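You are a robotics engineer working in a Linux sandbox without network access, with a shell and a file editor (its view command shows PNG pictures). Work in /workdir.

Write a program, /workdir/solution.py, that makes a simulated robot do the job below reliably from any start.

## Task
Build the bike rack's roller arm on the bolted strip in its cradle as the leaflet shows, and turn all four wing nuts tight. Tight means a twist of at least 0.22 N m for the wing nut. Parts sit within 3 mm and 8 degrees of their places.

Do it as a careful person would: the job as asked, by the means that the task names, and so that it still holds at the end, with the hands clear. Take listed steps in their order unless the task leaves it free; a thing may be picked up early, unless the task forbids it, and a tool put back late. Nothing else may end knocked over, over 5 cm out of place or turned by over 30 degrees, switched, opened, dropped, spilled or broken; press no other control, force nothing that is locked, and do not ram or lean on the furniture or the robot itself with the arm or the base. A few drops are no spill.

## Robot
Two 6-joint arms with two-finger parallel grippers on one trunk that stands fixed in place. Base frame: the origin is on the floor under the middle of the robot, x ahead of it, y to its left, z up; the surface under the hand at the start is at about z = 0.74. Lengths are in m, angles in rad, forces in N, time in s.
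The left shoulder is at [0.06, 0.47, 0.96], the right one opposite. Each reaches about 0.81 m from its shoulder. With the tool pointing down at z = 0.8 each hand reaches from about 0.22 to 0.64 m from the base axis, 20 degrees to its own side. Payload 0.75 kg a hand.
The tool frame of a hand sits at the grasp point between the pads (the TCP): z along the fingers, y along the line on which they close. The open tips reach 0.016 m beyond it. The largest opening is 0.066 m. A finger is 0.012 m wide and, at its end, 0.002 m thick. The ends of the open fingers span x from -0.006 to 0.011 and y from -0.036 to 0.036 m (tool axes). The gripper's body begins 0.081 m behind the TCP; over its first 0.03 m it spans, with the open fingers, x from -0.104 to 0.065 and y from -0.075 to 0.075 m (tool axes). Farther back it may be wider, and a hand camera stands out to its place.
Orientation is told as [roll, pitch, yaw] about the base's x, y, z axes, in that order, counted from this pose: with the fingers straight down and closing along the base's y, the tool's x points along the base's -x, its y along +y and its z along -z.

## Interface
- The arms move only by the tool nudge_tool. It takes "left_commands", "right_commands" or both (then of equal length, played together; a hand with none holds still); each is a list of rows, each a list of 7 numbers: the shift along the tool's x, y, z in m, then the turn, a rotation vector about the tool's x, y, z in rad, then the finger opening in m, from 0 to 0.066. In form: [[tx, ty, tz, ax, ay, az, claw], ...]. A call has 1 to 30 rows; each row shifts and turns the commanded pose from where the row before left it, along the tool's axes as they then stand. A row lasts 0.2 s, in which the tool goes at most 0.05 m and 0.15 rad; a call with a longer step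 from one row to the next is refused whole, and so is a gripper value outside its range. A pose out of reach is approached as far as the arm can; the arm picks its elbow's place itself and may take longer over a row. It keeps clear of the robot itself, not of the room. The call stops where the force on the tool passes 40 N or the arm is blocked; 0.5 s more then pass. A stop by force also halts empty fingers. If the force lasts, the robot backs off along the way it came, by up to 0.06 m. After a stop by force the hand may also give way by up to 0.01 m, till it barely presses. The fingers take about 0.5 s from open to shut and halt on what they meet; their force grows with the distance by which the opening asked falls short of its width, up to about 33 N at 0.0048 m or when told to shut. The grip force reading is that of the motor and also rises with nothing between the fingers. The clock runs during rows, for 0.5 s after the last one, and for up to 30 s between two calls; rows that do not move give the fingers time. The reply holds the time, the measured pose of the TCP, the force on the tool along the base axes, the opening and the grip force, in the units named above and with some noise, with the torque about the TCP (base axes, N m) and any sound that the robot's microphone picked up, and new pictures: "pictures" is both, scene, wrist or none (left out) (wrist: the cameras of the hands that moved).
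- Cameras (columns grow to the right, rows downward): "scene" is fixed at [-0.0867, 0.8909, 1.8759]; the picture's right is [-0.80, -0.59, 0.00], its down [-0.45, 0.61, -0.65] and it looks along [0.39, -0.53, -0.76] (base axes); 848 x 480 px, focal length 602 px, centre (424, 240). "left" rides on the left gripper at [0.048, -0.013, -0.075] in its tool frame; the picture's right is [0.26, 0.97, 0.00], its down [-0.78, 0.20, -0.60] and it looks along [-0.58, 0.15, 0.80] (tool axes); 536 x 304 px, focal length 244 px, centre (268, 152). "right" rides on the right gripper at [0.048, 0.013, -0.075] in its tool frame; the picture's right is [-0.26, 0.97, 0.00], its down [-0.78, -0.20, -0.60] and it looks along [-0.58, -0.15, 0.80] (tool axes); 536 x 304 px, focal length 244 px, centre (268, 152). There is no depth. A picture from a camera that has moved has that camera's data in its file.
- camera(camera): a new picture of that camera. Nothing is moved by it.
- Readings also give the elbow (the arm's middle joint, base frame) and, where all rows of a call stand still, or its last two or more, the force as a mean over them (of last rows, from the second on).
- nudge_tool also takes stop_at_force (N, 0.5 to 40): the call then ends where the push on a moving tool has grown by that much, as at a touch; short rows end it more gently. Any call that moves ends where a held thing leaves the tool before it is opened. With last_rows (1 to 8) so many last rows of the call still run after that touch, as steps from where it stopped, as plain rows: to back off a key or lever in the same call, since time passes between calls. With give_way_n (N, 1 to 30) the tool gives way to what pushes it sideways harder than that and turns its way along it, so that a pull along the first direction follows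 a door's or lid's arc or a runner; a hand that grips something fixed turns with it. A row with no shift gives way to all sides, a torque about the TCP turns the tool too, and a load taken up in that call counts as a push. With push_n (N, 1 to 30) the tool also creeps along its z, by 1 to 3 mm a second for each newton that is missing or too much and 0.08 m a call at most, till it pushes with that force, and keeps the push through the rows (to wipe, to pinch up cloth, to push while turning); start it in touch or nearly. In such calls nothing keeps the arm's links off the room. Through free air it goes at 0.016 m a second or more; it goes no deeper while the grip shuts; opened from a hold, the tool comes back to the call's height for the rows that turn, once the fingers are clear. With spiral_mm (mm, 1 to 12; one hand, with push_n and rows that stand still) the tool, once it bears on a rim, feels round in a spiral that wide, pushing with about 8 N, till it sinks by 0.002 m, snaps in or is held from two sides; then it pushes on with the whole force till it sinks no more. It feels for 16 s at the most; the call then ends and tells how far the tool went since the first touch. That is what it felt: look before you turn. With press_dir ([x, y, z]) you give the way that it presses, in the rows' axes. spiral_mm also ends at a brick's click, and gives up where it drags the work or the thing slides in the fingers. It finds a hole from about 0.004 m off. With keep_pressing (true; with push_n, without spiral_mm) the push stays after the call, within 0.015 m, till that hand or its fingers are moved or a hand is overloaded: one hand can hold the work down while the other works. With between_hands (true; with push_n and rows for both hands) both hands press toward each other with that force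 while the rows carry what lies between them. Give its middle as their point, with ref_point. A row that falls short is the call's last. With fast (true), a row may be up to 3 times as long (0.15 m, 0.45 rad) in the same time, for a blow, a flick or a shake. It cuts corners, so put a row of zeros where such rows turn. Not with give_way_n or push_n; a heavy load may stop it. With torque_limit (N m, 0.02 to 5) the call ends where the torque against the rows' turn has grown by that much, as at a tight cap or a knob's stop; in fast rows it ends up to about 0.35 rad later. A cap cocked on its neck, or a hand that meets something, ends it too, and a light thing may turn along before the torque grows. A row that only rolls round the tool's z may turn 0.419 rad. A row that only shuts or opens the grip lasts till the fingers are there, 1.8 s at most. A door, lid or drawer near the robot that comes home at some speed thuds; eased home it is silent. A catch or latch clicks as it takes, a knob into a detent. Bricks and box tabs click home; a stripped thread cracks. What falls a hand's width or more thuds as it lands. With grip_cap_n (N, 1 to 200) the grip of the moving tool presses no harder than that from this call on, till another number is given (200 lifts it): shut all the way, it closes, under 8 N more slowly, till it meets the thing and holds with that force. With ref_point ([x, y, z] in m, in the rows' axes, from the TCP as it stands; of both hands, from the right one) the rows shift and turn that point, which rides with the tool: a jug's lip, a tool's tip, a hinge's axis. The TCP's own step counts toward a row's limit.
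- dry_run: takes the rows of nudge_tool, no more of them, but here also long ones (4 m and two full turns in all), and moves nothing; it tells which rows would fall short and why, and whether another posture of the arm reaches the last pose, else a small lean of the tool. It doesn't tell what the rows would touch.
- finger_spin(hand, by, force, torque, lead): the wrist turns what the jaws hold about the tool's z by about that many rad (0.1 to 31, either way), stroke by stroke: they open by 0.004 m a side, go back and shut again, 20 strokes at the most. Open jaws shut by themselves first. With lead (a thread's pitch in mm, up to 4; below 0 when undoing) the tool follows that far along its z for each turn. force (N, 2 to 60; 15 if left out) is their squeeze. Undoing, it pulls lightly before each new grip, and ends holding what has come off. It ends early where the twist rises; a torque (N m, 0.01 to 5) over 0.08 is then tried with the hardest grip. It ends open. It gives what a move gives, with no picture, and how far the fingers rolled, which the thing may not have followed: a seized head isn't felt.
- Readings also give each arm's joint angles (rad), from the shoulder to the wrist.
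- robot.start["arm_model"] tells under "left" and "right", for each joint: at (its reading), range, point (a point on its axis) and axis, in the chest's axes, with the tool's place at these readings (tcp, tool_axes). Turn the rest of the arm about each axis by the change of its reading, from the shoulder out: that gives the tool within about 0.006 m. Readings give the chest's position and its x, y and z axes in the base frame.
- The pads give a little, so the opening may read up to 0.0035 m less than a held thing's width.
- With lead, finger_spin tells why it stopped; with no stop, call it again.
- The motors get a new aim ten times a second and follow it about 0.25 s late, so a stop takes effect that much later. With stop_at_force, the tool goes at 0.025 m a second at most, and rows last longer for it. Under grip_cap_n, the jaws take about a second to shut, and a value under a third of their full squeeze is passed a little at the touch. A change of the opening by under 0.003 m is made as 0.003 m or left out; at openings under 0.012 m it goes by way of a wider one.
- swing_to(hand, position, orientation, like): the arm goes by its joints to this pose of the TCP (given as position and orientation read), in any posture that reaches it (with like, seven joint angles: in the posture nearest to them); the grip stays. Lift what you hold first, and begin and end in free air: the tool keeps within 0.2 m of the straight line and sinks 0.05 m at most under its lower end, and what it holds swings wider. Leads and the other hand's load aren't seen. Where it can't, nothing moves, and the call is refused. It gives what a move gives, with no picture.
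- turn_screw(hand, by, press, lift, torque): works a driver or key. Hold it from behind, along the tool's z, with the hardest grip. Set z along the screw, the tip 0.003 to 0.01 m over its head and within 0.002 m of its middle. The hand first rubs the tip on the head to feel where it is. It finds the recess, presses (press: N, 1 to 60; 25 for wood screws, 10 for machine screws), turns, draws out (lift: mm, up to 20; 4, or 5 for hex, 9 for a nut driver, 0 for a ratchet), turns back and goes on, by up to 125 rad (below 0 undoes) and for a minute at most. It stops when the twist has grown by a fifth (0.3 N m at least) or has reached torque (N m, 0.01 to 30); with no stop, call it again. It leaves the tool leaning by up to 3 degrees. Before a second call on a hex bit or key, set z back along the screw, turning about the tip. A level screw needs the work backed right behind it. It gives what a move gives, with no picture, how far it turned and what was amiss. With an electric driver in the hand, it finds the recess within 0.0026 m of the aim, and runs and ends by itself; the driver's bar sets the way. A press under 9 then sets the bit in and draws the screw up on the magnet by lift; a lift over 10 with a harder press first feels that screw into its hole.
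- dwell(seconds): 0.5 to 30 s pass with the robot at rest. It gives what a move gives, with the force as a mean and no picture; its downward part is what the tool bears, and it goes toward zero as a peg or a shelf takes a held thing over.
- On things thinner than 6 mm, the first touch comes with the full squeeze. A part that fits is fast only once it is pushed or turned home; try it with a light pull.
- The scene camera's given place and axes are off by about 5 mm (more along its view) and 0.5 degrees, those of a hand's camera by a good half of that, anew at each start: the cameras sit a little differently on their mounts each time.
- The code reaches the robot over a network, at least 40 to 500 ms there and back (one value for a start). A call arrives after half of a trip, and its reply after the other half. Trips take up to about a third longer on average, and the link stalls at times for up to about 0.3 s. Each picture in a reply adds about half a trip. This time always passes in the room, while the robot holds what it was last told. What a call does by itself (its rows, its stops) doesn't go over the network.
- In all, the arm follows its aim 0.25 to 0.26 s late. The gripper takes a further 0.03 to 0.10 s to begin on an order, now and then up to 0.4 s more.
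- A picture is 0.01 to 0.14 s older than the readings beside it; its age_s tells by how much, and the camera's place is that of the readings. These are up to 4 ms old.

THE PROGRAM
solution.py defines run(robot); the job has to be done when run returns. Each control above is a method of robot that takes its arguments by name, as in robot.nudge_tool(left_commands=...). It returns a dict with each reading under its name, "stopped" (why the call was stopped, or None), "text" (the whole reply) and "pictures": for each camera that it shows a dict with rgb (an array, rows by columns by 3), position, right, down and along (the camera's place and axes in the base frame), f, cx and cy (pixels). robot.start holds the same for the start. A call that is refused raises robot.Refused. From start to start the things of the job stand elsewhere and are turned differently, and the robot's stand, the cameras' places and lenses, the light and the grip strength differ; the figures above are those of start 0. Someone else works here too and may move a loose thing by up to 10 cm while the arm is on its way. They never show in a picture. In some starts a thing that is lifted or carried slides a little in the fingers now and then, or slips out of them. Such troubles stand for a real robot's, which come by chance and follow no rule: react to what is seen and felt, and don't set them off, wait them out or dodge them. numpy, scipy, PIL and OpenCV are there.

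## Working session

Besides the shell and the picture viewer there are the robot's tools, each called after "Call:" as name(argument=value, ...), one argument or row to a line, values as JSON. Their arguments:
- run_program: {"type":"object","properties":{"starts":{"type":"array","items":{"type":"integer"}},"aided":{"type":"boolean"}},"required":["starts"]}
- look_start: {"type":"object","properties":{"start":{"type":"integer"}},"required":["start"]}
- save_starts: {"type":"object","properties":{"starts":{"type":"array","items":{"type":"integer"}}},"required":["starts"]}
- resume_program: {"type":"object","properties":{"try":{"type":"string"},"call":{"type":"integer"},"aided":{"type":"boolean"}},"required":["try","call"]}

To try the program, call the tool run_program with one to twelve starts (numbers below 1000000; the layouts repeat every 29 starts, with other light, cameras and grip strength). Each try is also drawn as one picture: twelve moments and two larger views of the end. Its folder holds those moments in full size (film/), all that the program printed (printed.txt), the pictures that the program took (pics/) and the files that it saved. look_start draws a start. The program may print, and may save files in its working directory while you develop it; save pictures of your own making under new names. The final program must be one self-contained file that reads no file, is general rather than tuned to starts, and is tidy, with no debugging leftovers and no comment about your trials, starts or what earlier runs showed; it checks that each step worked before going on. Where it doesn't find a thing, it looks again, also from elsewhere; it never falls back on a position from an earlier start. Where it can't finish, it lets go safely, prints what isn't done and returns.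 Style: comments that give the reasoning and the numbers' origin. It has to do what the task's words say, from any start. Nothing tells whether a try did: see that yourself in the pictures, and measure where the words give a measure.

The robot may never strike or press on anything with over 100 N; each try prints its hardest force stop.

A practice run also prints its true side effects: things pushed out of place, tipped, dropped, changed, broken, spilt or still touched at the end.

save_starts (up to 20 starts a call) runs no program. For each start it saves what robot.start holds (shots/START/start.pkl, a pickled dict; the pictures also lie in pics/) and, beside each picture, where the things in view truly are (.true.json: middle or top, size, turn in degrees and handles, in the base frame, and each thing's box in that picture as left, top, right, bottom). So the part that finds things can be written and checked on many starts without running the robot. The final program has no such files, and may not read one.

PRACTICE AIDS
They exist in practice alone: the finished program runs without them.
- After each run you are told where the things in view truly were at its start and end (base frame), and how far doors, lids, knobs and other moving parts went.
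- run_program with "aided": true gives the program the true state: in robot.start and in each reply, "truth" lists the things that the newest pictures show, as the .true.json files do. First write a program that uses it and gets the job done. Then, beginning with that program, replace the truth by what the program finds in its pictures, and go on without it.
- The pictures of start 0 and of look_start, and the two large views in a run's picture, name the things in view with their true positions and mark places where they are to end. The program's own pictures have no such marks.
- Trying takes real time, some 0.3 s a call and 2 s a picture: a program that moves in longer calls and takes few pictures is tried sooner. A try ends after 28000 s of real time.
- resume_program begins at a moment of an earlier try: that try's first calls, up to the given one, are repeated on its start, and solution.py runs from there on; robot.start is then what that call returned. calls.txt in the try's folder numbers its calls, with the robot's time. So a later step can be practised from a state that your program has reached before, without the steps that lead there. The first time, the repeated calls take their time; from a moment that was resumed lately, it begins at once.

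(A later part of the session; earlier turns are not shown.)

```bash
cd /workdir && cat src/05_bench.py src/06_fit.py
```

```text
# ---------------------------------------------------------------- the bench and the calibration

# Sizes as measured in pictures. Heights count from a table at 0.74; its true height goes into the
# calibration. Each fixture has its own axes, y along the strips.
TABLE, BOARD_TOP, STRIP_TOP, BOLT_TOP = 0.74, 0.749, 0.783, 0.88
STRIP = np.array([0.0381, 0.5334, 0.015])
BOLT_Y = np.array([0.2415, 0.0, -0.07, -0.2415])
CRADLE, SPARE, LEFT_BOARD, RIGHT_BOARD = range(4)          # SPARE: the top strip on its rest


def block(fixture, kind, x, y, size_x, size_y, foot, top):
    return fixture, kind, np.array([x, y, (foot + top) / 2]), np.array([size_x, size_y, top - foot]) / 2


BLOCKS = ([block(CRADLE, "strip", 0, 0, *STRIP[:2], 0.768, STRIP_TOP),
           block(CRADLE, "plate", 0, 0, 0.075, 0.58, TABLE, 0.76),
           block(SPARE, "strip", 0, 0, *STRIP[:2], 0.761, 0.776),
           block(SPARE, "stop", 0, 0, 0.05, 0.3, TABLE, 0.746),
           block(LEFT_BOARD, "plate", 0, 0, 0.28, 0.125, TABLE, BOARD_TOP),
           block(RIGHT_BOARD, "plate", 0, 0, 0.28, 0.125, TABLE, BOARD_TOP)]
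          + [block(CRADLE, "stop", 0, y, 0.05, 0.016, 0.76, 0.78) for y in (-0.276, 0.276)]
          + [block(CRADLE, "stop", x, y, 0.014, 0.05, 0.76, 0.78) for x in (-0.027, 0.027) for y in (-0.165, 0.165)]
          + [block(SPARE, "stop", 0, y, 0.044, 0.02, 0.746, 0.761) for y in (-0.135, 0.135)]
          + [block(CRADLE, "bolt", 0, y, 0.008, 0.008, STRIP_TOP, BOLT_TOP) for y in BOLT_Y])
PLAY_SIZE = np.array([0.002, 0.002, 0.002, 0.0006, 0.0006, 0.0008])


def rim(half, spacing):
    """Points round a box's top, with the level normal that points outward."""
    points, normals = [], []
    for k in (0, 1):
        count = max(2, int(2 * half[1 - k] / spacing))
        for side in (-1, 1):
            normal = side * np.eye(3)[k]
            along = ((np.arange(count) + 0.5) / count * 2 - 1)[:, None] * np.eye(3)[1 - k]
            points.append((normal + along + UP) * half)
            normals.append(np.tile(normal, (count, 1)))
    return np.vstack(points), np.vstack(normals)


def find_edges(view, image, points, normals, alongs, reach, fingers=False):
    """Seeks, within `reach` pixels across each model edge, where the image falls fastest on the way out.
    Gives the pixels found, the picture's normals there, and the steps relative to the bright side (0: not seen)."""
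    uv = view.project(points)
    tangent = unit(view.project(points + 1e-4 * alongs) - uv)
    across = tangent[:, ::-1] * [1, -1]
    across *= np.sign(dot(view.project(points + 1e-4 * normals) - uv, across))[:, None]
    offsets = np.arange(-reach - 1, reach + 1.01, 0.5)
    line = uv[:, None] + across[:, None] * offsets[:, None]
    profile = sum(sample(image, line + k * tangent[:, None]) for k in (-1, 0, 1))
    fall = (profile[:, :-4] - profile[:, 4:]) / (np.abs(profile).max(1, keepdims=True) + 3)
    best = fall.argmax(1)
    inner = np.clip(best, 1, fall.shape[1] - 2)
    a, b, c = (fall[np.arange(len(fall)), inner + k] for k in (-1, 0, 1))
    offset = offsets[inner + 2] + 0.25 * np.clip((a - c) / (a - 2 * b + c - 1e-9), -1, 1)
    seen = (best == inner) & (fingers | (sample(view.free, line).min(1) > 0.99))
    return uv + across * offset[:, None], across, b * seen


def fit_mount(arm, views):
    """Sets the camera's place on its mount so that the fingertips appear where the pictures show them.
    Gives these six numbers and their information matrix."""
    greens = [blur(view.rgb[..., 1], 0.7) for view in views]
    # Only the fingers are dark in every picture, so the wide first searches use each pixel's brightest value.
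    shadow = np.max(greens, 0)
    shadow = np.minimum(shadow, 0.7 * np.median(shadow))
    for reach in (30, 20, 10, 4, 2):
        found = []
        for view, image in zip(views, greens if reach < 5 else len(views) * [shadow]):
            view.update()
            local, normal, along = fingertip_lines(view.width)
            uv, across, step = find_edges(view, -image, view.tool.out(local), normal @ view.tool.R.T, along @ view.tool.R.T, reach, fingers=True)
            found.append(np.c_[local, uv, across][step > 0.15])
        found = np.vstack(found)

        def misses(mount):
            error = np.r_[arm.error[:13], mount]
            pixels = dot(views[0].project(found[:, :3], arm.true_mount(error)) - found[:, 3:5], found[:, 5:])
            return np.r_[pixels / (reach / 8), mount / ERROR_SIZE[13:] * len(views) ** 0.5]

        fit = least_squares(misses, arm.error[13:], loss="soft_l1", x_scale=ERROR_SIZE[13:])
        arm.error[13:] = fit.x
    dbg("mount", share=len(found) / len(views) / len(local))
    if len(found) < 0.7 * len(views) * len(local):
        raise Trouble(f"the {arm.side} camera does not show the fingertips clearly")
    for view in views:
        view.update()
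        view.free = view.fingerless()
    # All views show the same fingers, so together they count as one picture.
    return fit.x, fit.jac.T @ fit.jac / len(views)


MAP_STEP = 0.004
MAP = np.stack(np.meshgrid(np.arange(180), np.arange(425), indexing="ij"), -1) * MAP_STEP + (0.15, -0.85)


def mosaic(views, tint, z):
    """A map of one tint at a height, pieced together from the views; near ones count most."""
    points = np.dstack([MAP, np.full(MAP.shape[:2], z)])
    total = weights = 0
    for view in views:
        uv = view.project(points)
        weight = sample(view.free, uv) * (0.4 / norm(points - view.camera.p)) ** 4
        total, weights = total + weight * sample(tint(view), uv), weights + weight
    return total / (weights + 0.02)


def beyond(place, size, cells=MAP):
    """How far the map's cells lie outside a rectangle at this x, y and yaw."""
    return (np.abs((cells - place[:2]) @ about(2, place[2])[:2, :2]) - np.array(size[:2]) / 2).max(-1)


def best_rectangle(evidence, size, yaws):
    """The x, y and yaw at which a rectangle holds the most of a map's evidence, with the least just outside."""
    reach = int((norm(size) / 2 + 0.02) / MAP_STEP)
    cells = np.stack(np.meshgrid(*[np.arange(-reach, reach + 1) * MAP_STEP] * 2, indexing="ij"), -1)
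    best, place = 0.2, None
    for yaw in yaws:
        outside = beyond((0, 0, yaw), size, cells)
        kernel = np.select([outside < 0, outside < 0.016], [1.0, -0.7]) / (outside < 0).sum()
        score = cv2.filter2D(evidence.astype(np.float32), -1, kernel.astype(np.float32), borderType=cv2.BORDER_CONSTANT)
        if score.max() > best:
            best, place = score.max(), np.r_[MAP.reshape(-1, 2)[score.argmax()], yaw]
    if place is None:
        raise Trouble("a strip or a peg board is not to be seen")
    return place


class Bench:
    """Where the fixtures stand, found together with the arms' errors from the fixtures' edges."""

    def __init__(self, arms):
        self.arms = arms
        self.places = np.zeros((4, 3))                  # x, y and yaw of each fixture
        self.bleed = np.zeros((len(arms), 2))           # pixels by which pale and slate edges seem to lie outward
        self.ends = False                               # whether the strips' and the cradle's ends count as edges
        self.mounts = {}                                # each arm's camera mount as the fingertips tell it

    def frame(self, fixture):
        x, y, yaw = self.places[fixture]
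        return Pose((x, y, 0), about(2, yaw))

    def bolt(self, index, z=BOLT_TOP):
        return self.frame(CRADLE).out([0, BOLT_Y[index], z])

    def first_hit(self, eye, points):
        """The share of the way from the eye to each point at which a fixture is met (inf: none)."""
        hit = np.full(len(points), np.inf)
        for fixture, _, centre, half in BLOCKS:
            frame = self.frame(fixture)
            start = frame.into(eye) - centre
            way = frame.into(points) - centre - start + 1e-12
            a, b = (-half - start) / way, (half - start) / way
            enter, leave = np.minimum(a, b).max(1), np.maximum(a, b).min(1)
            hit = np.where((enter < leave) & (enter > 0), np.minimum(hit, enter), hit)
        return hit

    def edges(self, view, reach, fixtures):
        """Measures the strips' tops against their darker ground, and the slate plates' outlines against the table."""
        found = []
        eye = view.camera.p
        for fixture, kind, centre, half in BLOCKS:
            if fixture not in fixtures or kind not in ("strip", "plate"):
                continue
            frame = self.frame(fixture)
            local, normal = rim(half, 0.005)
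            used = self.ends | (fixture not in (CRADLE, SPARE)) | (normal[:, 1] == 0)
            local, normal = local[used] + centre, normal[used] @ frame.R.T
            if kind == "plate":             # where its side faces the camera, the outline is the plate's foot
                local[dot(eye - frame.out(local), normal) > 0, 2] = TABLE
            points = frame.out(local)
            clear = (self.first_hit(eye, points + 0.002 * normal) > (0.995 if kind == "strip" else 1.0)) \
                & (self.first_hit(eye, points) > 0.995) & (norm(points - eye) < 0.6)
            if kind == "plate":
                ground = eye + (points + 0.002 * normal - eye) * ((TABLE - eye[2]) / (points[:, 2:] - eye[2]))
                clear &= self.first_hit(eye, ground) > 1
            if not clear.any():
                continue
            local, normal, points = local[clear], normal[clear], points[clear]
            image = blur(view.rgb[..., 2], 0.7) if kind == "strip" else -blur(view.rgb[..., 0], 0.7)
            uv, across, step = find_edges(view, image, points, normal, np.cross(normal, UP), reach)
            inside, outside = uv - 2.5 * across, uv + 2.5 * across
            if kind == "strip":
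                good = sample(view.light, inside) > sample(view.light, outside) + 0.1
                good &= sample(view.blue, inside) > 0.15
            else:
                good = (sample(view.blue, inside) > 0.35) & (sample(view.blue, outside) < 0.35)
            good &= step > 0.08
            count = good.sum()
            found.append(np.c_[np.full(count, fixture), np.full(count, kind == "plate"), local[good], uv[good], across[good]])
        return np.vstack(found) if found else np.zeros((0, 9))

    def misfit(self, view, edges):
        """Each edge's error in pixels, and its slopes against the view's play and the shared unknowns."""
        fixture, slate = edges[:, 0].astype(int), edges[:, 1].astype(int)
        arm, index, count = view.arm, self.arms.index(view.arm), len(ERROR_SIZE)
        lever = apply(about(2, self.places[fixture, 2]), edges[:, 2:5])
        points = lever + self.places[fixture] * [1, 1, 0]
        across, local = edges[:, 7:], view.camera.into(points)
        error = dot(view.project(points) - edges[:, 5:7], across) + self.bleed[index, slate]
        slope = (np.c_[across, -dot(across, local[:, :2]) / local[:, 2]] * view.f / local[:, 2:]) @ view.camera.R.T
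        by_play = -np.c_[np.cross(points - view.tool.p, slope), slope]
        trial = arm.error + np.vstack([np.zeros(count), 1e-6 * np.eye(count)])
        cameras = arm.true_pose(view.q, trial) @ arm.true_mount(trial)
        twist = np.c_[turn_vector(cameras.R[1:] @ cameras.R[0].T), cameras.p[1:] - cameras.p[0]] / 1e-6
        shared = np.zeros((len(edges), len(self.arms) * (count + 2) + 12))
        rows, first = np.arange(len(edges)), index * (count + 2)
        shared[:, first:first + count] = -np.c_[np.cross(points - view.camera.p, slope), slope] @ twist.T
        shared[rows, first + count + slate] = 1
        for k, column in enumerate([slope[:, 0], slope[:, 1], np.cross(lever, slope)[:, 2]]):
            shared[rows, 3 * fixture + k - 12] = column
        return error, by_play, shared

    def adjust(self, views, reaches, fixtures=range(4), arms=True, moved=range(4)):
        """Robust least squares over the edges, sought anew within each reach. It fits each view's play,
        the places of the fixtures in `moved` and, with `arms`, the arms' errors. Gives the share of edges that fit."""
        count = len(ERROR_SIZE)
        prior = np.r_[np.tile(np.r_[ERROR_SIZE, 0.5, 0.5], len(self.arms)), np.tile([0.05, 0.05, 0.2], 4)] ** -2.0
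        free = np.r_[np.full(len(prior) - 12, arms), np.repeat([k in moved for k in range(4)], 3)]
        for reach in reaches:
            found = [self.edges(view, reach, fixtures) for view in views]
            for _ in range(3):
                now = np.r_[np.c_[[arm.error for arm in self.arms], self.bleed].ravel(), np.zeros(12)]
                matrix, pull, kept, errors = np.diag(prior), -prior * now, [], []
                for arm, (mount, information) in self.mounts.items():
                    part = self.arms.index(arm) * (count + 2) + np.arange(13, 19)
                    matrix[np.ix_(part, part)] = information
                    pull[part] = information @ (mount - arm.error[13:])
                for view, edges in zip(views, found):
                    error, by_play, shared = self.misfit(view, edges)
                    # Neighbouring edge points err alike, so each counts as no better than 0.8 pixel.
                    scale = max(0.5, reach / 4)
                    weight = 1 / (1 + (error / scale) ** 2) / max(0.8, scale) ** 2
                    own = np.linalg.inv(by_play.T * weight @ by_play + np.diag(PLAY_SIZE ** -2))
                    own_pull = -by_play.T @ (weight * error) - view.play / PLAY_SIZE ** 2
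                    link = shared.T * weight @ by_play
                    matrix += shared.T * weight @ shared - link @ own @ link.T
                    pull += -shared.T @ (weight * error) - link @ own @ own_pull
                    kept.append((own, own_pull, link))
                    errors.append(error)
                step = np.zeros(len(prior))
                step[free] = np.linalg.solve(matrix[np.ix_(free, free)], pull[free])
                self.places += step[-12:].reshape(4, 3)
                for k, (arm, change) in enumerate(zip(self.arms, step[:-12].reshape(-1, count + 2))):
                    arm.error = arm.error + change[:count]
                    self.bleed[k] += change[count:]
                for view, (own, own_pull, link) in zip(views, kept):
                    view.play = view.play + own @ (own_pull - link.T @ step)
                    view.update()
        errors = np.concatenate(errors)
        return (np.abs(errors) < 0.8).sum() / max(len(errors), 1)

    def ends_fit(self, views):
        """Whether each arm sees its end of the bolted strip within 1.5 pixels of where it should."""
        for arm in self.arms:
            errors = []
            for view in (view for view in views if view.arm is arm):
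                edges = self.edges(view, 10, [CRADLE])
                errors += list(self.misfit(view, edges)[0][arm.sign * edges[:, 3] > STRIP[1] / 2 - 1e-6])
            if not errors or np.median(np.abs(errors)) > 1.5:
                return False
        return True

    @staticmethod
    def rough_wrist(arm, views):
        """A first guess at the wrist's three offsets: those at which all views put the slate plates in one place."""
        grid = np.stack(np.meshgrid(np.arange(0.24, 0.72, 0.008), arm.sign * np.arange(-0.2, 0.7, 0.008), 0.75), -1).reshape(-1, 3)
        for sigma in (8, 3):
            layers = [np.dstack([blur(v.slate() * v.free, sigma) / (blur(v.free, sigma) + 1e-3), v.free]) for v in views]

            def discord(offsets):
                arm.error[3:6] = offsets
                for view in views:
                    view.update()
                value, weight = np.array([sample(layer, v.project(grid)) for v, layer in zip(views, layers)]).T
                mean = (value * weight).sum(1, keepdims=True) / (weight.sum(1, keepdims=True) + 1e-6)
                pairs = weight * (weight.sum(1, keepdims=True) > 1.5)
                return (pairs * (value - mean) ** 2).sum() / ((pairs * value ** 2).sum() + 1e-6)

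            start = arm.error[3:6].copy()
            discord(minimize(discord, start, method="Nelder-Mead",
                             options=dict(initial_simplex=start + sigma / 160 * np.eye(4, 3), xatol=1e-3, fatol=1e-4)).x)

    def locate(self, views):
        """Finds the fixtures in maps of the pale wood and of the slate plates."""
        pale, slate = mosaic(views, View.pale, 0.78), mosaic(views, View.slate, 0.75)
        pale[np.abs(MAP[..., 1]) > 0.62] = 0            # both hands have to reach the strips
        strips = []
        for _ in range(2):
            strips.append(best_rectangle(pale, STRIP, np.arange(-0.4, 0.41, 0.015)))
            pale[beyond(strips[-1], STRIP) < 0.015] = 0
        # The bolted strip has its cradle all round it.
        strips.sort(key=lambda place: -slate[np.abs(beyond(place, STRIP) - 0.01) < 0.01].mean())
        for fixture, place in zip((CRADLE, SPARE), strips):
            self.places[fixture] = place
            slate[beyond(place, STRIP) < 0.025] = 0
        for fixture, side in ((LEFT_BOARD, 1), (RIGHT_BOARD, -1)):
            own_side = side * (MAP[..., 1] - self.places[CRADLE, 1]) > 0.1
            self.places[fixture] = best_rectangle(slate * own_side, (0.28, 0.125), np.arange(-0.6, 0.61, 0.03))


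# ---------------------------------------------------------------- fitting a shape to edges in pictures

def slide(size, ways=np.eye(3)[:2]):
    """Ways in which a pose is unsure: each row a turn vector and a shift of one standard deviation."""
    return np.c_[np.zeros((len(ways), 3)), size * np.array(ways)]


def twist(size, ways=(UP,)):
    return np.c_[size * np.array(ways), np.zeros((len(ways), 3))]


def moved(pose, change):
    return pose.turned(change[:3]).shifted(change[3:])


class Trace:
    """The edges that some pictures show across a body's contour, up to `reach` pixels to either side."""

    STEP = 0.5

    def __init__(self, body, views, reach, others=(), most=160):
        shape, pose = body.shape, body.pose
        self.offsets = np.arange(-reach, reach + 0.01, self.STEP)
        slopes, profiles, holes = [np.zeros((0, 6))], [np.zeros((0, len(self.offsets), 2))], [np.zeros(0, bool)]
        for view in views:
            eye = view.camera.p
            shown = shape.contour(pose.into(eye))
            points = pose.out(shape.points[shown])
            keep = sample(view.free, view.project(points)) > 0.99
            for other in others:
                keep[keep] = ~other.hides(eye, points[keep] + 0.002 * unit(eye - points[keep]))
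            shown = shown[keep]
            shown = shown[np.linspace(0, len(shown) - 1, min(most, len(shown))).astype(int)]
            points = pose.out(shape.points[shown])
            uv, local = view.project(points), view.camera.into(points)
            tangent = unit(view.project(points + 1e-4 * shape.along[shown] @ pose.R.T) - uv)
            across = tangent[:, ::-1] * [1, -1]
            line = uv[:, None] + across[:, None] * np.arange(-reach - 1, reach + 1.01, self.STEP)[:, None]
            colour = sum(sample(view.smooth, line + k * tangent[:, None]) for k in (-1.2, 0, 1.2)) / 3
            change, mean = colour[:, 4:] - colour[:, :-4], (colour[:, 4:] + colour[:, :-4]) / 2 + 10
            # Shading changes only the brightness, so a change of hue counts for more.
            hue = change - dot(change, unit(mean))[..., None] * unit(mean)
            size = np.sqrt(dot(change, change) + 8 * dot(hue, hue)) * (sample(view.free, line)[:, 2:-2] > 0.5)
            profiles.append(np.dstack([size, size / norm(mean)]))
            slope = (np.c_[across, -dot(across, local[:, :2]) / local[:, 2]] * view.f / local[:, 2:]) @ view.camera.R.T
            slopes.append(np.c_[np.cross(points - pose.p, slope), slope])
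            holes.append(shape.hole[shown])
        self.slope, self.hole, g = np.vstack(slopes), np.concatenate(holes), np.vstack(profiles)
        a, b, c, contrast = g[:, :-2, 0], g[:, 1:-1, 0], g[:, 2:, 0], g[:, 1:-1, 1]
        strength = np.where((b > a) & (b >= c), ramp(contrast, 0.025, 0.1) * (0.6 + 0.4 * ramp(contrast, 0.1, 0.5)), 0)
        place = self.offsets[1:-1] + self.STEP / 2 * np.clip((a - c) / (a - 2 * b + c - 1e-9), -1, 1)
        best = np.argsort(-strength, 1)[:, :2 + int(reach / 2)]
        self.place, self.strength = np.take_along_axis(place, best, 1), np.take_along_axis(strength, best, 1)

    def match(self, offsets, sigma):
        return self.strength * np.exp(-0.5 * ((self.place - offsets[..., None]) / sigma) ** 2)

    def scores(self, changes, sigma):
        """For many changes of pose: by how much the contour meets edges more than it would by chance."""
        table = self.match(self.offsets[:, None], sigma).max(-1).T
        table = np.pad(table - table.mean(1, keepdims=True), ((0, 0), (1, 1)))
        cell = np.clip(np.round((changes @ self.slope.T - self.offsets[0]) / self.STEP) + 1, 0, table.shape[1] - 1)
        return table[np.arange(len(table)), cell.astype(int)].sum(-1)


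class Fit:
    """A body's pose fitted to pictures. `unsure` holds the ways in which the first guess may be off
    (see slide and twist); `share` tells how much of the contour in view lies on edges."""

    def __init__(self, body, views, unsure, others=(), tries=1500, stages=3):
        unsure = np.vstack(unsure)
        self.shape, amounts = body.shape, np.zeros(len(unsure))
        self.pose, self.share, self.count, self.doubt = body.pose, 0.0, 0, unsure.T @ unsure
        distance = min(norm(view.camera.p - body.pose.p) for view in views)
        size = norm(unsure[:, 3:]).max() + min(body.shape.radius, 0.04) * norm(unsure[:, :3]).max()
        reach = int(np.clip(2.2 * size * views[0].f / distance, 4, 22))
        for stage in range(stages):
            trace = Trace(Body(self.shape, self.pose), views, reach, others)
            self.count = len(trace.slope)
            if self.count < 8:
                return
            slope, step, sigma = trace.slope @ unsure.T, np.zeros(len(unsure)), max(1.0, reach / 8)
            if stage == 0:
                guesses = np.random.default_rng(0).normal(size=(tries, len(unsure))) * 1.2
                guesses[0] = 0
                score = trace.scores(guesses @ unsure, 1.3 * sigma) - 0.005 * self.count * dot(guesses, guesses)
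                steps = guesses[np.argsort(-score)[:4]]
            else:
                steps = step[None]
            # Mean shift: each point is drawn to the edges near it. Neighbouring points err alike,
            # so against the first guess each counts as good to 1.5 pixels only.
            for width in (1.3 * sigma, sigma, sigma, 0.8 * sigma, 0.8 * sigma):
                match = trace.match(steps @ slope.T, width)
                weight = match.max(-1) / 1.5 ** 2
                target = (match ** 2 * trace.place).sum(-1) / ((match ** 2).sum(-1) + 1e-30)
                matrix = np.einsum("hn,ni,nj->hij", weight, slope, slope) + np.eye(len(unsure))
                steps = np.linalg.solve(matrix, ((weight * target) @ slope - amounts)[..., None])[..., 0]
            met = trace.match(steps @ slope.T, max(0.9, 0.6 * sigma)).max(-1)
            best = (met.mean(-1) - 0.005 * dot(steps + amounts, steps + amounts)).argmax()
            amounts += steps[best]
            self.pose, self.share = moved(self.pose, steps[best] @ unsure), met[best].mean()
            self.doubt = unsure.T @ np.linalg.inv(matrix[best]) @ unsure
            reach = max(4, reach // 2)
        self.off = norm(amounts)
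```

```bash
cd /workdir && cat src/08_world.py src/12_strip.py
```

```text
# ---------------------------------------------------------------- the world and moves through it

def hand_skin():
    """Points all over one finger (shut, on the +y side) and over the rest of the left hand, in the tool's axes."""
    blade, knuckle = (Solid(hull) for hull in finger_hulls(0)[:2])
    fine, coarse = blade.skin(0.0035), blade.skin(0.008)
    finger = np.vstack([fine[fine[:, 2] > -0.008], coarse[coarse[:, 2] <= -0.008], knuckle.skin(0.011)])
    rail = box((-0.026, 0.026), (-0.075, 0.075), (-0.1, -0.079))
    bracket = box((-0.106, -0.028), (-0.024, 0.024), (-0.135, -0.095))
    camera = box((0.026, 0.065), (-0.025, -0.001), (-0.095, -0.068))
    body = np.vstack([solid.skin(0.011) for solid in (rail, bracket, camera)] + [prism(0.042, -0.23, -0.11, 12).skin(0.025)])
    return finger, body


FINGER_SKIN, PALM_SKIN = hand_skin()
SAFE_HEIGHT = 0.915         # above this, nothing but the leaflet is in the way


def hand_points(arm, opening, held=None):
    """The hand's points, and the margin for each: none at the fingertips, 7 mm where the model is rough."""
    finger = FINGER_SKIN + [0, opening / 2, 0]
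    points = np.vstack([finger, finger * [1, -1, 1], PALM_SKIN * [1, arm.sign, 1]])
    margin = np.interp(points[:, 2], [-0.08, -0.04, 0.005], [0.007, 0.004, 0.0])
    if held is None:
        return points, margin
    return np.vstack([points, held.pose.out(held.kind.skin)]), np.r_[margin, np.zeros(len(held.kind.skin))]


@functools.cache
def fingers_shape(width):
    return Shape([Solid(hull) for hull in finger_hulls(width)], spacing=1)


def backed(pose, distance):
    """A tool pose drawn back along its fingers."""
    return pose.shifted(-np.asarray(distance)[..., None] * pose.z)


def parking(arm):
    """Out of the other arm's way, near its own shoulder."""
    return Pose((0.25, 0.45 * arm.sign, 1.05), TOOL_DOWN)


class World:
    """What is known to stand where."""

    def __init__(self, arms, bench):
        self.arms, self.bench = arms, bench
        self.bolted = Body(BOLTED_SHAPE, bench.frame(CRADLE))
        self.cradle = Body(CRADLE_SHAPE, bench.frame(CRADLE))
        self.rest = Body(REST_SHAPE, bench.frame(SPARE))
        self.top_strip = Body(STRIP_SHAPE, bench.frame(SPARE).shifted([0, 0, 0.7685]))
        self.boards = [Body(shape, bench.frame(board)) for shape, board in zip(BOARD_SHAPES, (LEFT_BOARD, RIGHT_BOARD))]
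        self.others = [Body(STAND_SHAPE, Pose())]
        self.loose = []
        self.stacks = [[] for _ in BOLT_Y]
        self.strip_on = False

    def bodies(self, but=()):
        found = [self.bolted, self.cradle, self.rest, self.top_strip] + self.boards + self.others + self.loose + sum(self.stacks, [])
        return [body for body in found if body not in but]

    def bolt(self, index):
        """The pose of a bolt's top."""
        return self.bolted.pose @ Pose((0, BOLT_Y[index], BOLT_TOP))

    def move_cradle(self, shift, yaw, pivot):
        """Notes that the cradle has moved, with all that it carries."""
        for body in [self.bolted, self.cradle] + sum(self.stacks, []) + [self.top_strip] * self.strip_on:
            body.pose = body.pose.turned(yaw * UP, pivot).shifted(shift * [1, 1, 0])

    def note_bolt(self, index, point):
        """Follows the loose cradle where a bolt is seen farther off than the arms' errors explain.
        A push on an end bolt swings it about its other end."""
        known = self.bolt(index).p
        if norm((point - known)[:2]) > 0.004:
            self.move_cradle(point - known, (known - point)[0] / (2 * BOLT_Y[index]) if index in STRIP_ENDS else 0, known)

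    def seat(self, index, kind):
        """The height at which the next part's underside comes to rest. A nut first rests on the thread's start, 7 mm under the tip."""
        return BOLT_TIP - 0.007 if kind is NUT else STRIP_TOP + sum(part.kind.length for part in self.stacks[index])

    def shelves(self):
        """The flat tops that a dropped part may land on, besides the table and the boards: each a body and one of its solids."""
        tops = [self.bolted, self.top_strip] + [stack[-1] for stack in self.stacks if stack and not self.strip_on]
        return [(body, body.shape.solids[0]) for body in tops] + [(self.cradle, solid) for solid in self.cradle.shape.solids]

    def on_shelf(self, points):
        return self.floor(points) > BOARD_TOP + 0.001

    def floor(self, points):
        """The height of the table, board or shelf under points. One that is over 15 mm above a point does not count."""
        height, flat = np.full(points.shape[:-1], TABLE), points.reshape(-1, 3)
        for body, solid in [(board, board.shape.solids[0]) for board in self.boards] + self.shelves():
            corners = body.pose.out(solid.corners)
            top = corners[:, 2].max()
            if len(flat) and (flat.min(0) < corners.max(0))[:2].all() and (flat.max(0) > corners.min(0))[:2].all():
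                over = solid.gap(body.pose.into(points * [1, 1, 0] + corners[:, 2].mean() * UP)) < 0
                height = np.maximum(height, top * (over & (points[..., 2] > top - 0.015)))
        return height

    def on_floor(self, tools, opening):
        """Tool poses raised until no fingertip is in the floor under it, and by how much."""
        tips = tools.out([[x, way * (opening / 2 + y), 0.016] for x in (-0.0016, 0.008) for y in (0, 0.0028) for way in (1, -1)])
        rise = np.maximum((self.floor(tips) - tips[..., 2]).max(-1), 0)
        return tools.shifted(rise[..., None] * UP), rise

    def free_spots(self, room):
        """Points of the table in front of the cradle with this much room round them."""
        points = self.cradle.pose.out([[x, y, TABLE] for x in (-0.11, -0.16) for y in np.arange(-0.3, 0.31, 0.05)])
        return points[np.min([body.gap(points + 0.005 * UP, 0.1) for body in self.bodies()], 0) > room]

    def clearance(self, arm, poses, opening, held=None, but=(), also=(), cap=0.03):
        """For each tool pose, the least distance between the hand (with what it holds) and anything else."""
        points, margin = hand_points(arm, opening, held)
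        flat = poses.out(points).reshape(-1, 3)
        gap = np.minimum(flat[:, 2] - TABLE, cap)
        for body in self.bodies(but) + list(also):
            gap = np.minimum(gap, body.gap(flat, cap))
        return (gap.reshape(-1, len(points)) - margin).min(1)

    def is_clear(self, arm, path):
        """Whether a path of motor angles keeps 15 mm from everything, or at least draws away from tight ends."""
        fine = np.vstack([np.linspace(a, b, 3, endpoint=False) for a, b in zip(path[:-1], path[1:])] + [path[-1:]])
        poses = arm.true_pose(fine)
        gaps = self.clearance(arm, poses, arm.width, arm.held, also=[Body(HAND_BULK, other.pose) for other in self.arms if other is not arm])
        gone = np.r_[0, np.cumsum(norm(np.diff(poses.p, axis=0)))]
        wanted = np.minimum(np.minimum(gaps[0] + 0.2 * gone, gaps[-1] + 0.2 * (gone[-1] - gone)), 0.015)
        return (gaps > wanted - 0.002).all()

    def raised(self, arm, pose, height):
        """The motor angles along the straight way up from a pose, until the whole hand is at this height."""
        rise = max(height - pose.out(hand_points(arm, arm.width, arm.held)[0])[:, 2].min(), 0)
        heights = np.linspace(0, rise, int(rise / 0.025) + 2)
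        return np.clip(arm.motors_for(pose.shifted(heights[:, None] * UP)), JOINT_LOW - 0.04, JOINT_HIGH + 0.04)

    def way(self, arm, goal):
        """The legs of the lowest clear way to a pose: directly, or up, across and down."""
        direct = arm.joint_path(arm.q, arm.motors_for(goal))
        if self.is_clear(arm, np.vstack([arm.q, direct])):
            return [direct]
        for height, pull in [(0.81, 0), (0.85, 0)] + [(SAFE_HEIGHT, pull) for pull in np.arange(0, 0.91, 0.15)]:
            up, down = self.raised(arm, arm.pose, height), self.raised(arm, goal, height)[::-1]
            # Leaning the shoulder back lifts the hand; the bend fades out toward both ends.
            across = np.linspace(up[-1], down[0], len(arm.joint_path(up[-1], down[0])) + 1 + int(20 * pull))
            across[:, 1] = np.maximum(across[:, 1] - pull * np.sin(np.linspace(0, np.pi, len(across))) ** 0.7, JOINT_LOW[1])
            if self.is_clear(arm, across):
                return [leg[1:] for leg in (up, across, down) if np.abs(leg[-1] - leg[0]).max() > 1e-3]
        raise Trouble("no clear way for the arm")

    def go(self, arm, goal):
        """Takes the tool to a pose. A long leg may end a centimetre off, so the last step starts from fresh readings."""
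        *legs, last = self.way(arm, goal)
        for leg in filter(len, legs + [last[:-1], last[-1:]]):
            arm.follow(leg)
        dbg("arrived", off=arm.pose.p - goal.p)

    def park(self, arm):
        if norm(arm.pose.p - parking(arm).p) > 0.04:
            self.go(arm, parking(arm))


# ---------------------------------------------------------------- the top strip

STRIP_OPENING = STRIP[0] + 0.018


def strip_end(strip, index):
    return strip @ Pose((0, BOLT_Y[index], 0))


def strip_grasp(world, arm, index, places, limit):
    """The best hold on one end of the top strip at all these places, and on the bolts: its cost, and the tool's pose in that
    end's axes. The fingers close across the width, near the hole. They may lean along the strip; leaning across it,
    they hold it by two edges, which friction allows."""
    inward, along, across, flip = (np.ravel(a) for a in np.meshgrid(
        (-0.014, 0.004, 0.024, 0.045, 0.07, 0.1), np.radians(np.arange(-50, 51, 10)), np.radians(np.arange(-15, 16, 5)), (-1, 1)))
    turned = about(1, across) @ about(0, along) @ about(2, flip * np.pi / 2) @ TOOL_DOWN
    grasps = Pose(np.outer(inward, (0, -arm.sign, 0)) - apply(turned, [PAD_X, 0, 0.008]), turned)
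    lying = [strip_end(place, index) @ grasps for place in places]
    built = world.bolt(index).shifted((BUILT_TOP - STRIP[2] / 2 - BOLT_TOP) * UP) @ grasps
    # The camera should look steeply down at the hole, and have it well inside its picture.
    camera = grasps @ arm.mount
    hole = camera.inv().p
    cost = (np.maximum(reach_cost(arm, lying[0], 0.01), reach_cost(arm, lying[-1], 0.14)) + reach_cost(arm, built, 0.05)
            + 0.5 * along ** 2 + 12 * across ** 2 + 6 * np.abs(inward - 0.01) + np.where(arm.room(backed(lying[0], APPROACH)) > 0, 0, NO_WAY)
            + 3 * np.maximum(angle_between(camera.p, UP) - 0.5, 0) + 5 * np.maximum(np.abs(hole[:, 1] / hole[:, 2]) - 0.45, 0))
    best = (limit, None)
    for k in np.argsort(cost):
        if cost[k] >= best[0]:
            break
        gap = 0.01
        for poses in (lying[-1][k].shifted(np.arange(0, 0.15, 0.02)[:, None] * UP), backed(lying[0][k], [0.02, APPROACH]),
                      lying[0][k].toward(lying[-1][k], np.linspace(0, 1, 6)), built[k].shifted(np.arange(0, 0.05, 0.02)[:, None] * UP)):
            if gap > 0.003:
                gap = min(gap, world.clearance(arm, poses, STRIP_OPENING, but=[world.top_strip]).min())
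        if gap > 0.003 and cost[k] + 150 * (0.01 - gap) < best[0]:
            best = (cost[k] + 150 * (0.01 - gap), grasps[k])
    return best if best[1] else (NO_WAY, None)


def plan_strip(world):
    """For both hands in their order: the arm, its end and its grasp; and the place at which the second hand takes hold.
    Where the strip lies far out and to one side, the nearer hand first slides it over its rest toward the other."""
    here, best = world.top_strip.pose, (NO_WAY, None, None)
    first, second = sorted(zip(world.arms, STRIP_ENDS), key=lambda own: norm(own[0].shoulder - strip_end(here, own[1]).p))
    skin = STRIP_SHAPE.solids[0].skin(0.008)
    # The rest's blocks are 0.135 m from its middle and 0.044 m wide, so they still carry the strip after these moves.
    places = [(0, here)] + [(0.5 + 3 * slide, here.shifted([-0.005, -first[0].sign * slide, 0]).turned(-share * turn_vector(here.R)[2] * UP))
                            for slide in (0, 0.03, 0.06, 0.09, 0.12) for share in (0, 1)]
    for cost, place in places:
        if place is here or min(body.gap(place.out(skin), 0.01).min() for body in world.bodies([world.top_strip, world.rest])) > 0.004:
            far, far_grasp = strip_grasp(world, *second, [place], best[0] - cost - 0.2)
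            near, near_grasp = strip_grasp(world, *first, [here, place], best[0] - cost - far) if far_grasp else (NO_WAY, None)
            if near_grasp:
                best = (cost + far + near, [(*first, near_grasp), (*second, far_grasp)], place)
    if best[1] is None:
        raise Trouble("the hands can't reach both ends of the top strip")
    dbg("strip plan", cost=best[0], was=here, now=best[2], turned=[np.r_[1e3 * g.p[1], np.degrees(Rotation.from_matrix(g.R @ TOOL_DOWN).as_euler("zxy"))] for _, _, g in best[1]])
    return best[1:]


class StripFitter(Fitter):
    """The top strip goes over all four bolts at once, so it takes both hands."""

    way_back = {}       # for each hand, the poses through which it has lifted the strip

    def take_end(self, arm, index, grasp):
        """Closes a hand on its end of the top strip."""
        world, hands = self.world, Hands(arm)
        end = Part(STRIP_ENDS[index], strip_end(world.top_strip.pose, index))
        hands.grip(OPEN)
        world.go(arm, backed(end.pose @ grasp, APPROACH))
        fit = Fit(end, [look(arm)], [slide(0.005), slide(0.001, [UP]), twist(0.015)], sum(world.stacks, []))
        dbg("strip end", share=fit.share, count=fit.count, was=end.pose, now=fit.pose)
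        if fit.share < 0.4:
            raise Trouble("the top strip is not where it was")
        tool = fit.pose @ grasp
        hands.grip(STRIP_OPENING)
        hands.creep([tool], tool.z)
        hands.grip(0)
        dbg("closed", width=arm.width, off=tool.into(arm.pose.p))
        if not -0.005 < arm.width - STRIP[0] < 0.004:
            raise Trouble(f"the fingers closed to {arm.width:.4f} m on the top strip")
        arm.held = Part(end.kind, arm.pose.inv() @ fit.pose)

    def take_strip(self):
        world = self.world
        self.way_back = {}
        holds, place = plan_strip(world)
        for arm, index, grasp in holds:
            self.take_end(arm, index, grasp)
            if place is not world.top_strip.pose:
                Hands(arm).line([strip_end(place, index).shifted(0.002 * UP) @ grasp], 0.008)
                world.top_strip.pose = place
        hands = Hands(*world.arms)
        # The arms reach higher the nearer they come, so the last 20 mm are gained on the way to the bolts.
        level = (BOLT_TIP + STRIP[2] / 2 - place.p[2]) * UP
        shifts = np.array([0 * UP, 0.015 * UP, level, level + 0.02 * UP + (world.bolted.pose.p - place.p) * [0.4, 0, 0]])
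        self.way_back = {arm: arm.pose.shifted(shifts) for arm in world.arms}
        for k in (1, 2, 3):
            hands.line([way[k] for way in self.way_back.values()], 0.008 if k == 1 else 0.015)

    def release_strip(self, arms):
        """Opens these hands and lifts them clear."""
        for arm in arms:
            arm.held = None
        Hands(*arms).grip(STRIP_OPENING)
        for arm in arms:
            self.rise(arm, max(arm.pose.p[2] + 0.02, self.world.top_strip.pose.p[2] + 0.04))
            Hands(arm).grip(OPEN)

    def lay_back(self):
        """After trouble, puts the top strip back on its rest with the hands that still have it."""
        world = self.world
        ways = {arm: way for arm, way in self.way_back.items() if arm.holds()}
        for arm in world.arms:
            if arm not in ways:
                self.release_strip([arm])
        if ways:
            hands, ways = Hands(*ways), list(ways.values())
            away = norm((hands.poses[0].p - ways[0].p[0])[:2]) > 0.02
            if away:
                hands.line([Pose((*pose.p[:2], way.p[3, 2]), pose.R) for pose, way in zip(hands.poses, ways)], 0.008)
            for k in (3, 2, 1) if away else (1,):
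                hands.line([way[k] for way in ways], 0.015)
            hands.lower(0.017)
            self.release_strip(hands.arms)

    def set_strip(self):
        """Takes the top strip from its rest and lowers it over the bolts."""
        world, hands = self.world, Hands(*self.world.arms)
        for attempt in range(5):
            try:
                if attempt:
                    self.lay_back()
                    world.top_strip.pose = self.find_strip(world.top_strip.pose, world.bolted.pose)[0]
                if self.cradle_lost:
                    self.find_cradle()
                self.take_strip()
                bolts, depth = self.thread(hands, list(STRIP_ENDS), [world.bolted.pose.R @ arm.held.pose.R.T for arm in world.arms])
                short = hands.lower(BOLT_TIP - depth - BUILT_TOP + STRIP[2])
                dbg("lowered", off=short)
                if short.max() > 0.008:
                    raise Trouble("the top strip jams on the bolts")
                break
            except Trouble as trouble:
                print(f"Trying again: {trouble}.")
                dbg("trouble", str(trouble))
        else:
            raise Trouble("the top strip could not be set on the bolts")
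        world.top_strip.pose = world.bolted.pose.shifted((BUILT_TOP - STRIP[2] / 2) * UP)
        world.strip_on = True
        self.release_strip(world.arms)
        for arm, index, bolt in zip(world.arms, STRIP_ENDS, bolts):
            self.check_strip(arm, index, bolt)

    def check_strip(self, arm, index, bolt):
        """The top strip is down if its end shows at the right height, with the bolt standing out of it."""
        def is_down(view):
            fit = self.fit_site(index, view, bolt, 0.002)
            dbg("strip down", share=fit.share, was=bolt, now=fit.pose)
            return fit.share > 0.35 and fit.pose.p[2] < bolt.p[2] + 0.0045

        if not is_down(look(arm)) and not any(map(is_down, self.tour(arm, [(bolt.p, facing * arm.sign, 0.15) for facing in (0, -1.2)], 0.15))):
            raise Trouble("the top strip does not lie on the spacers")
```

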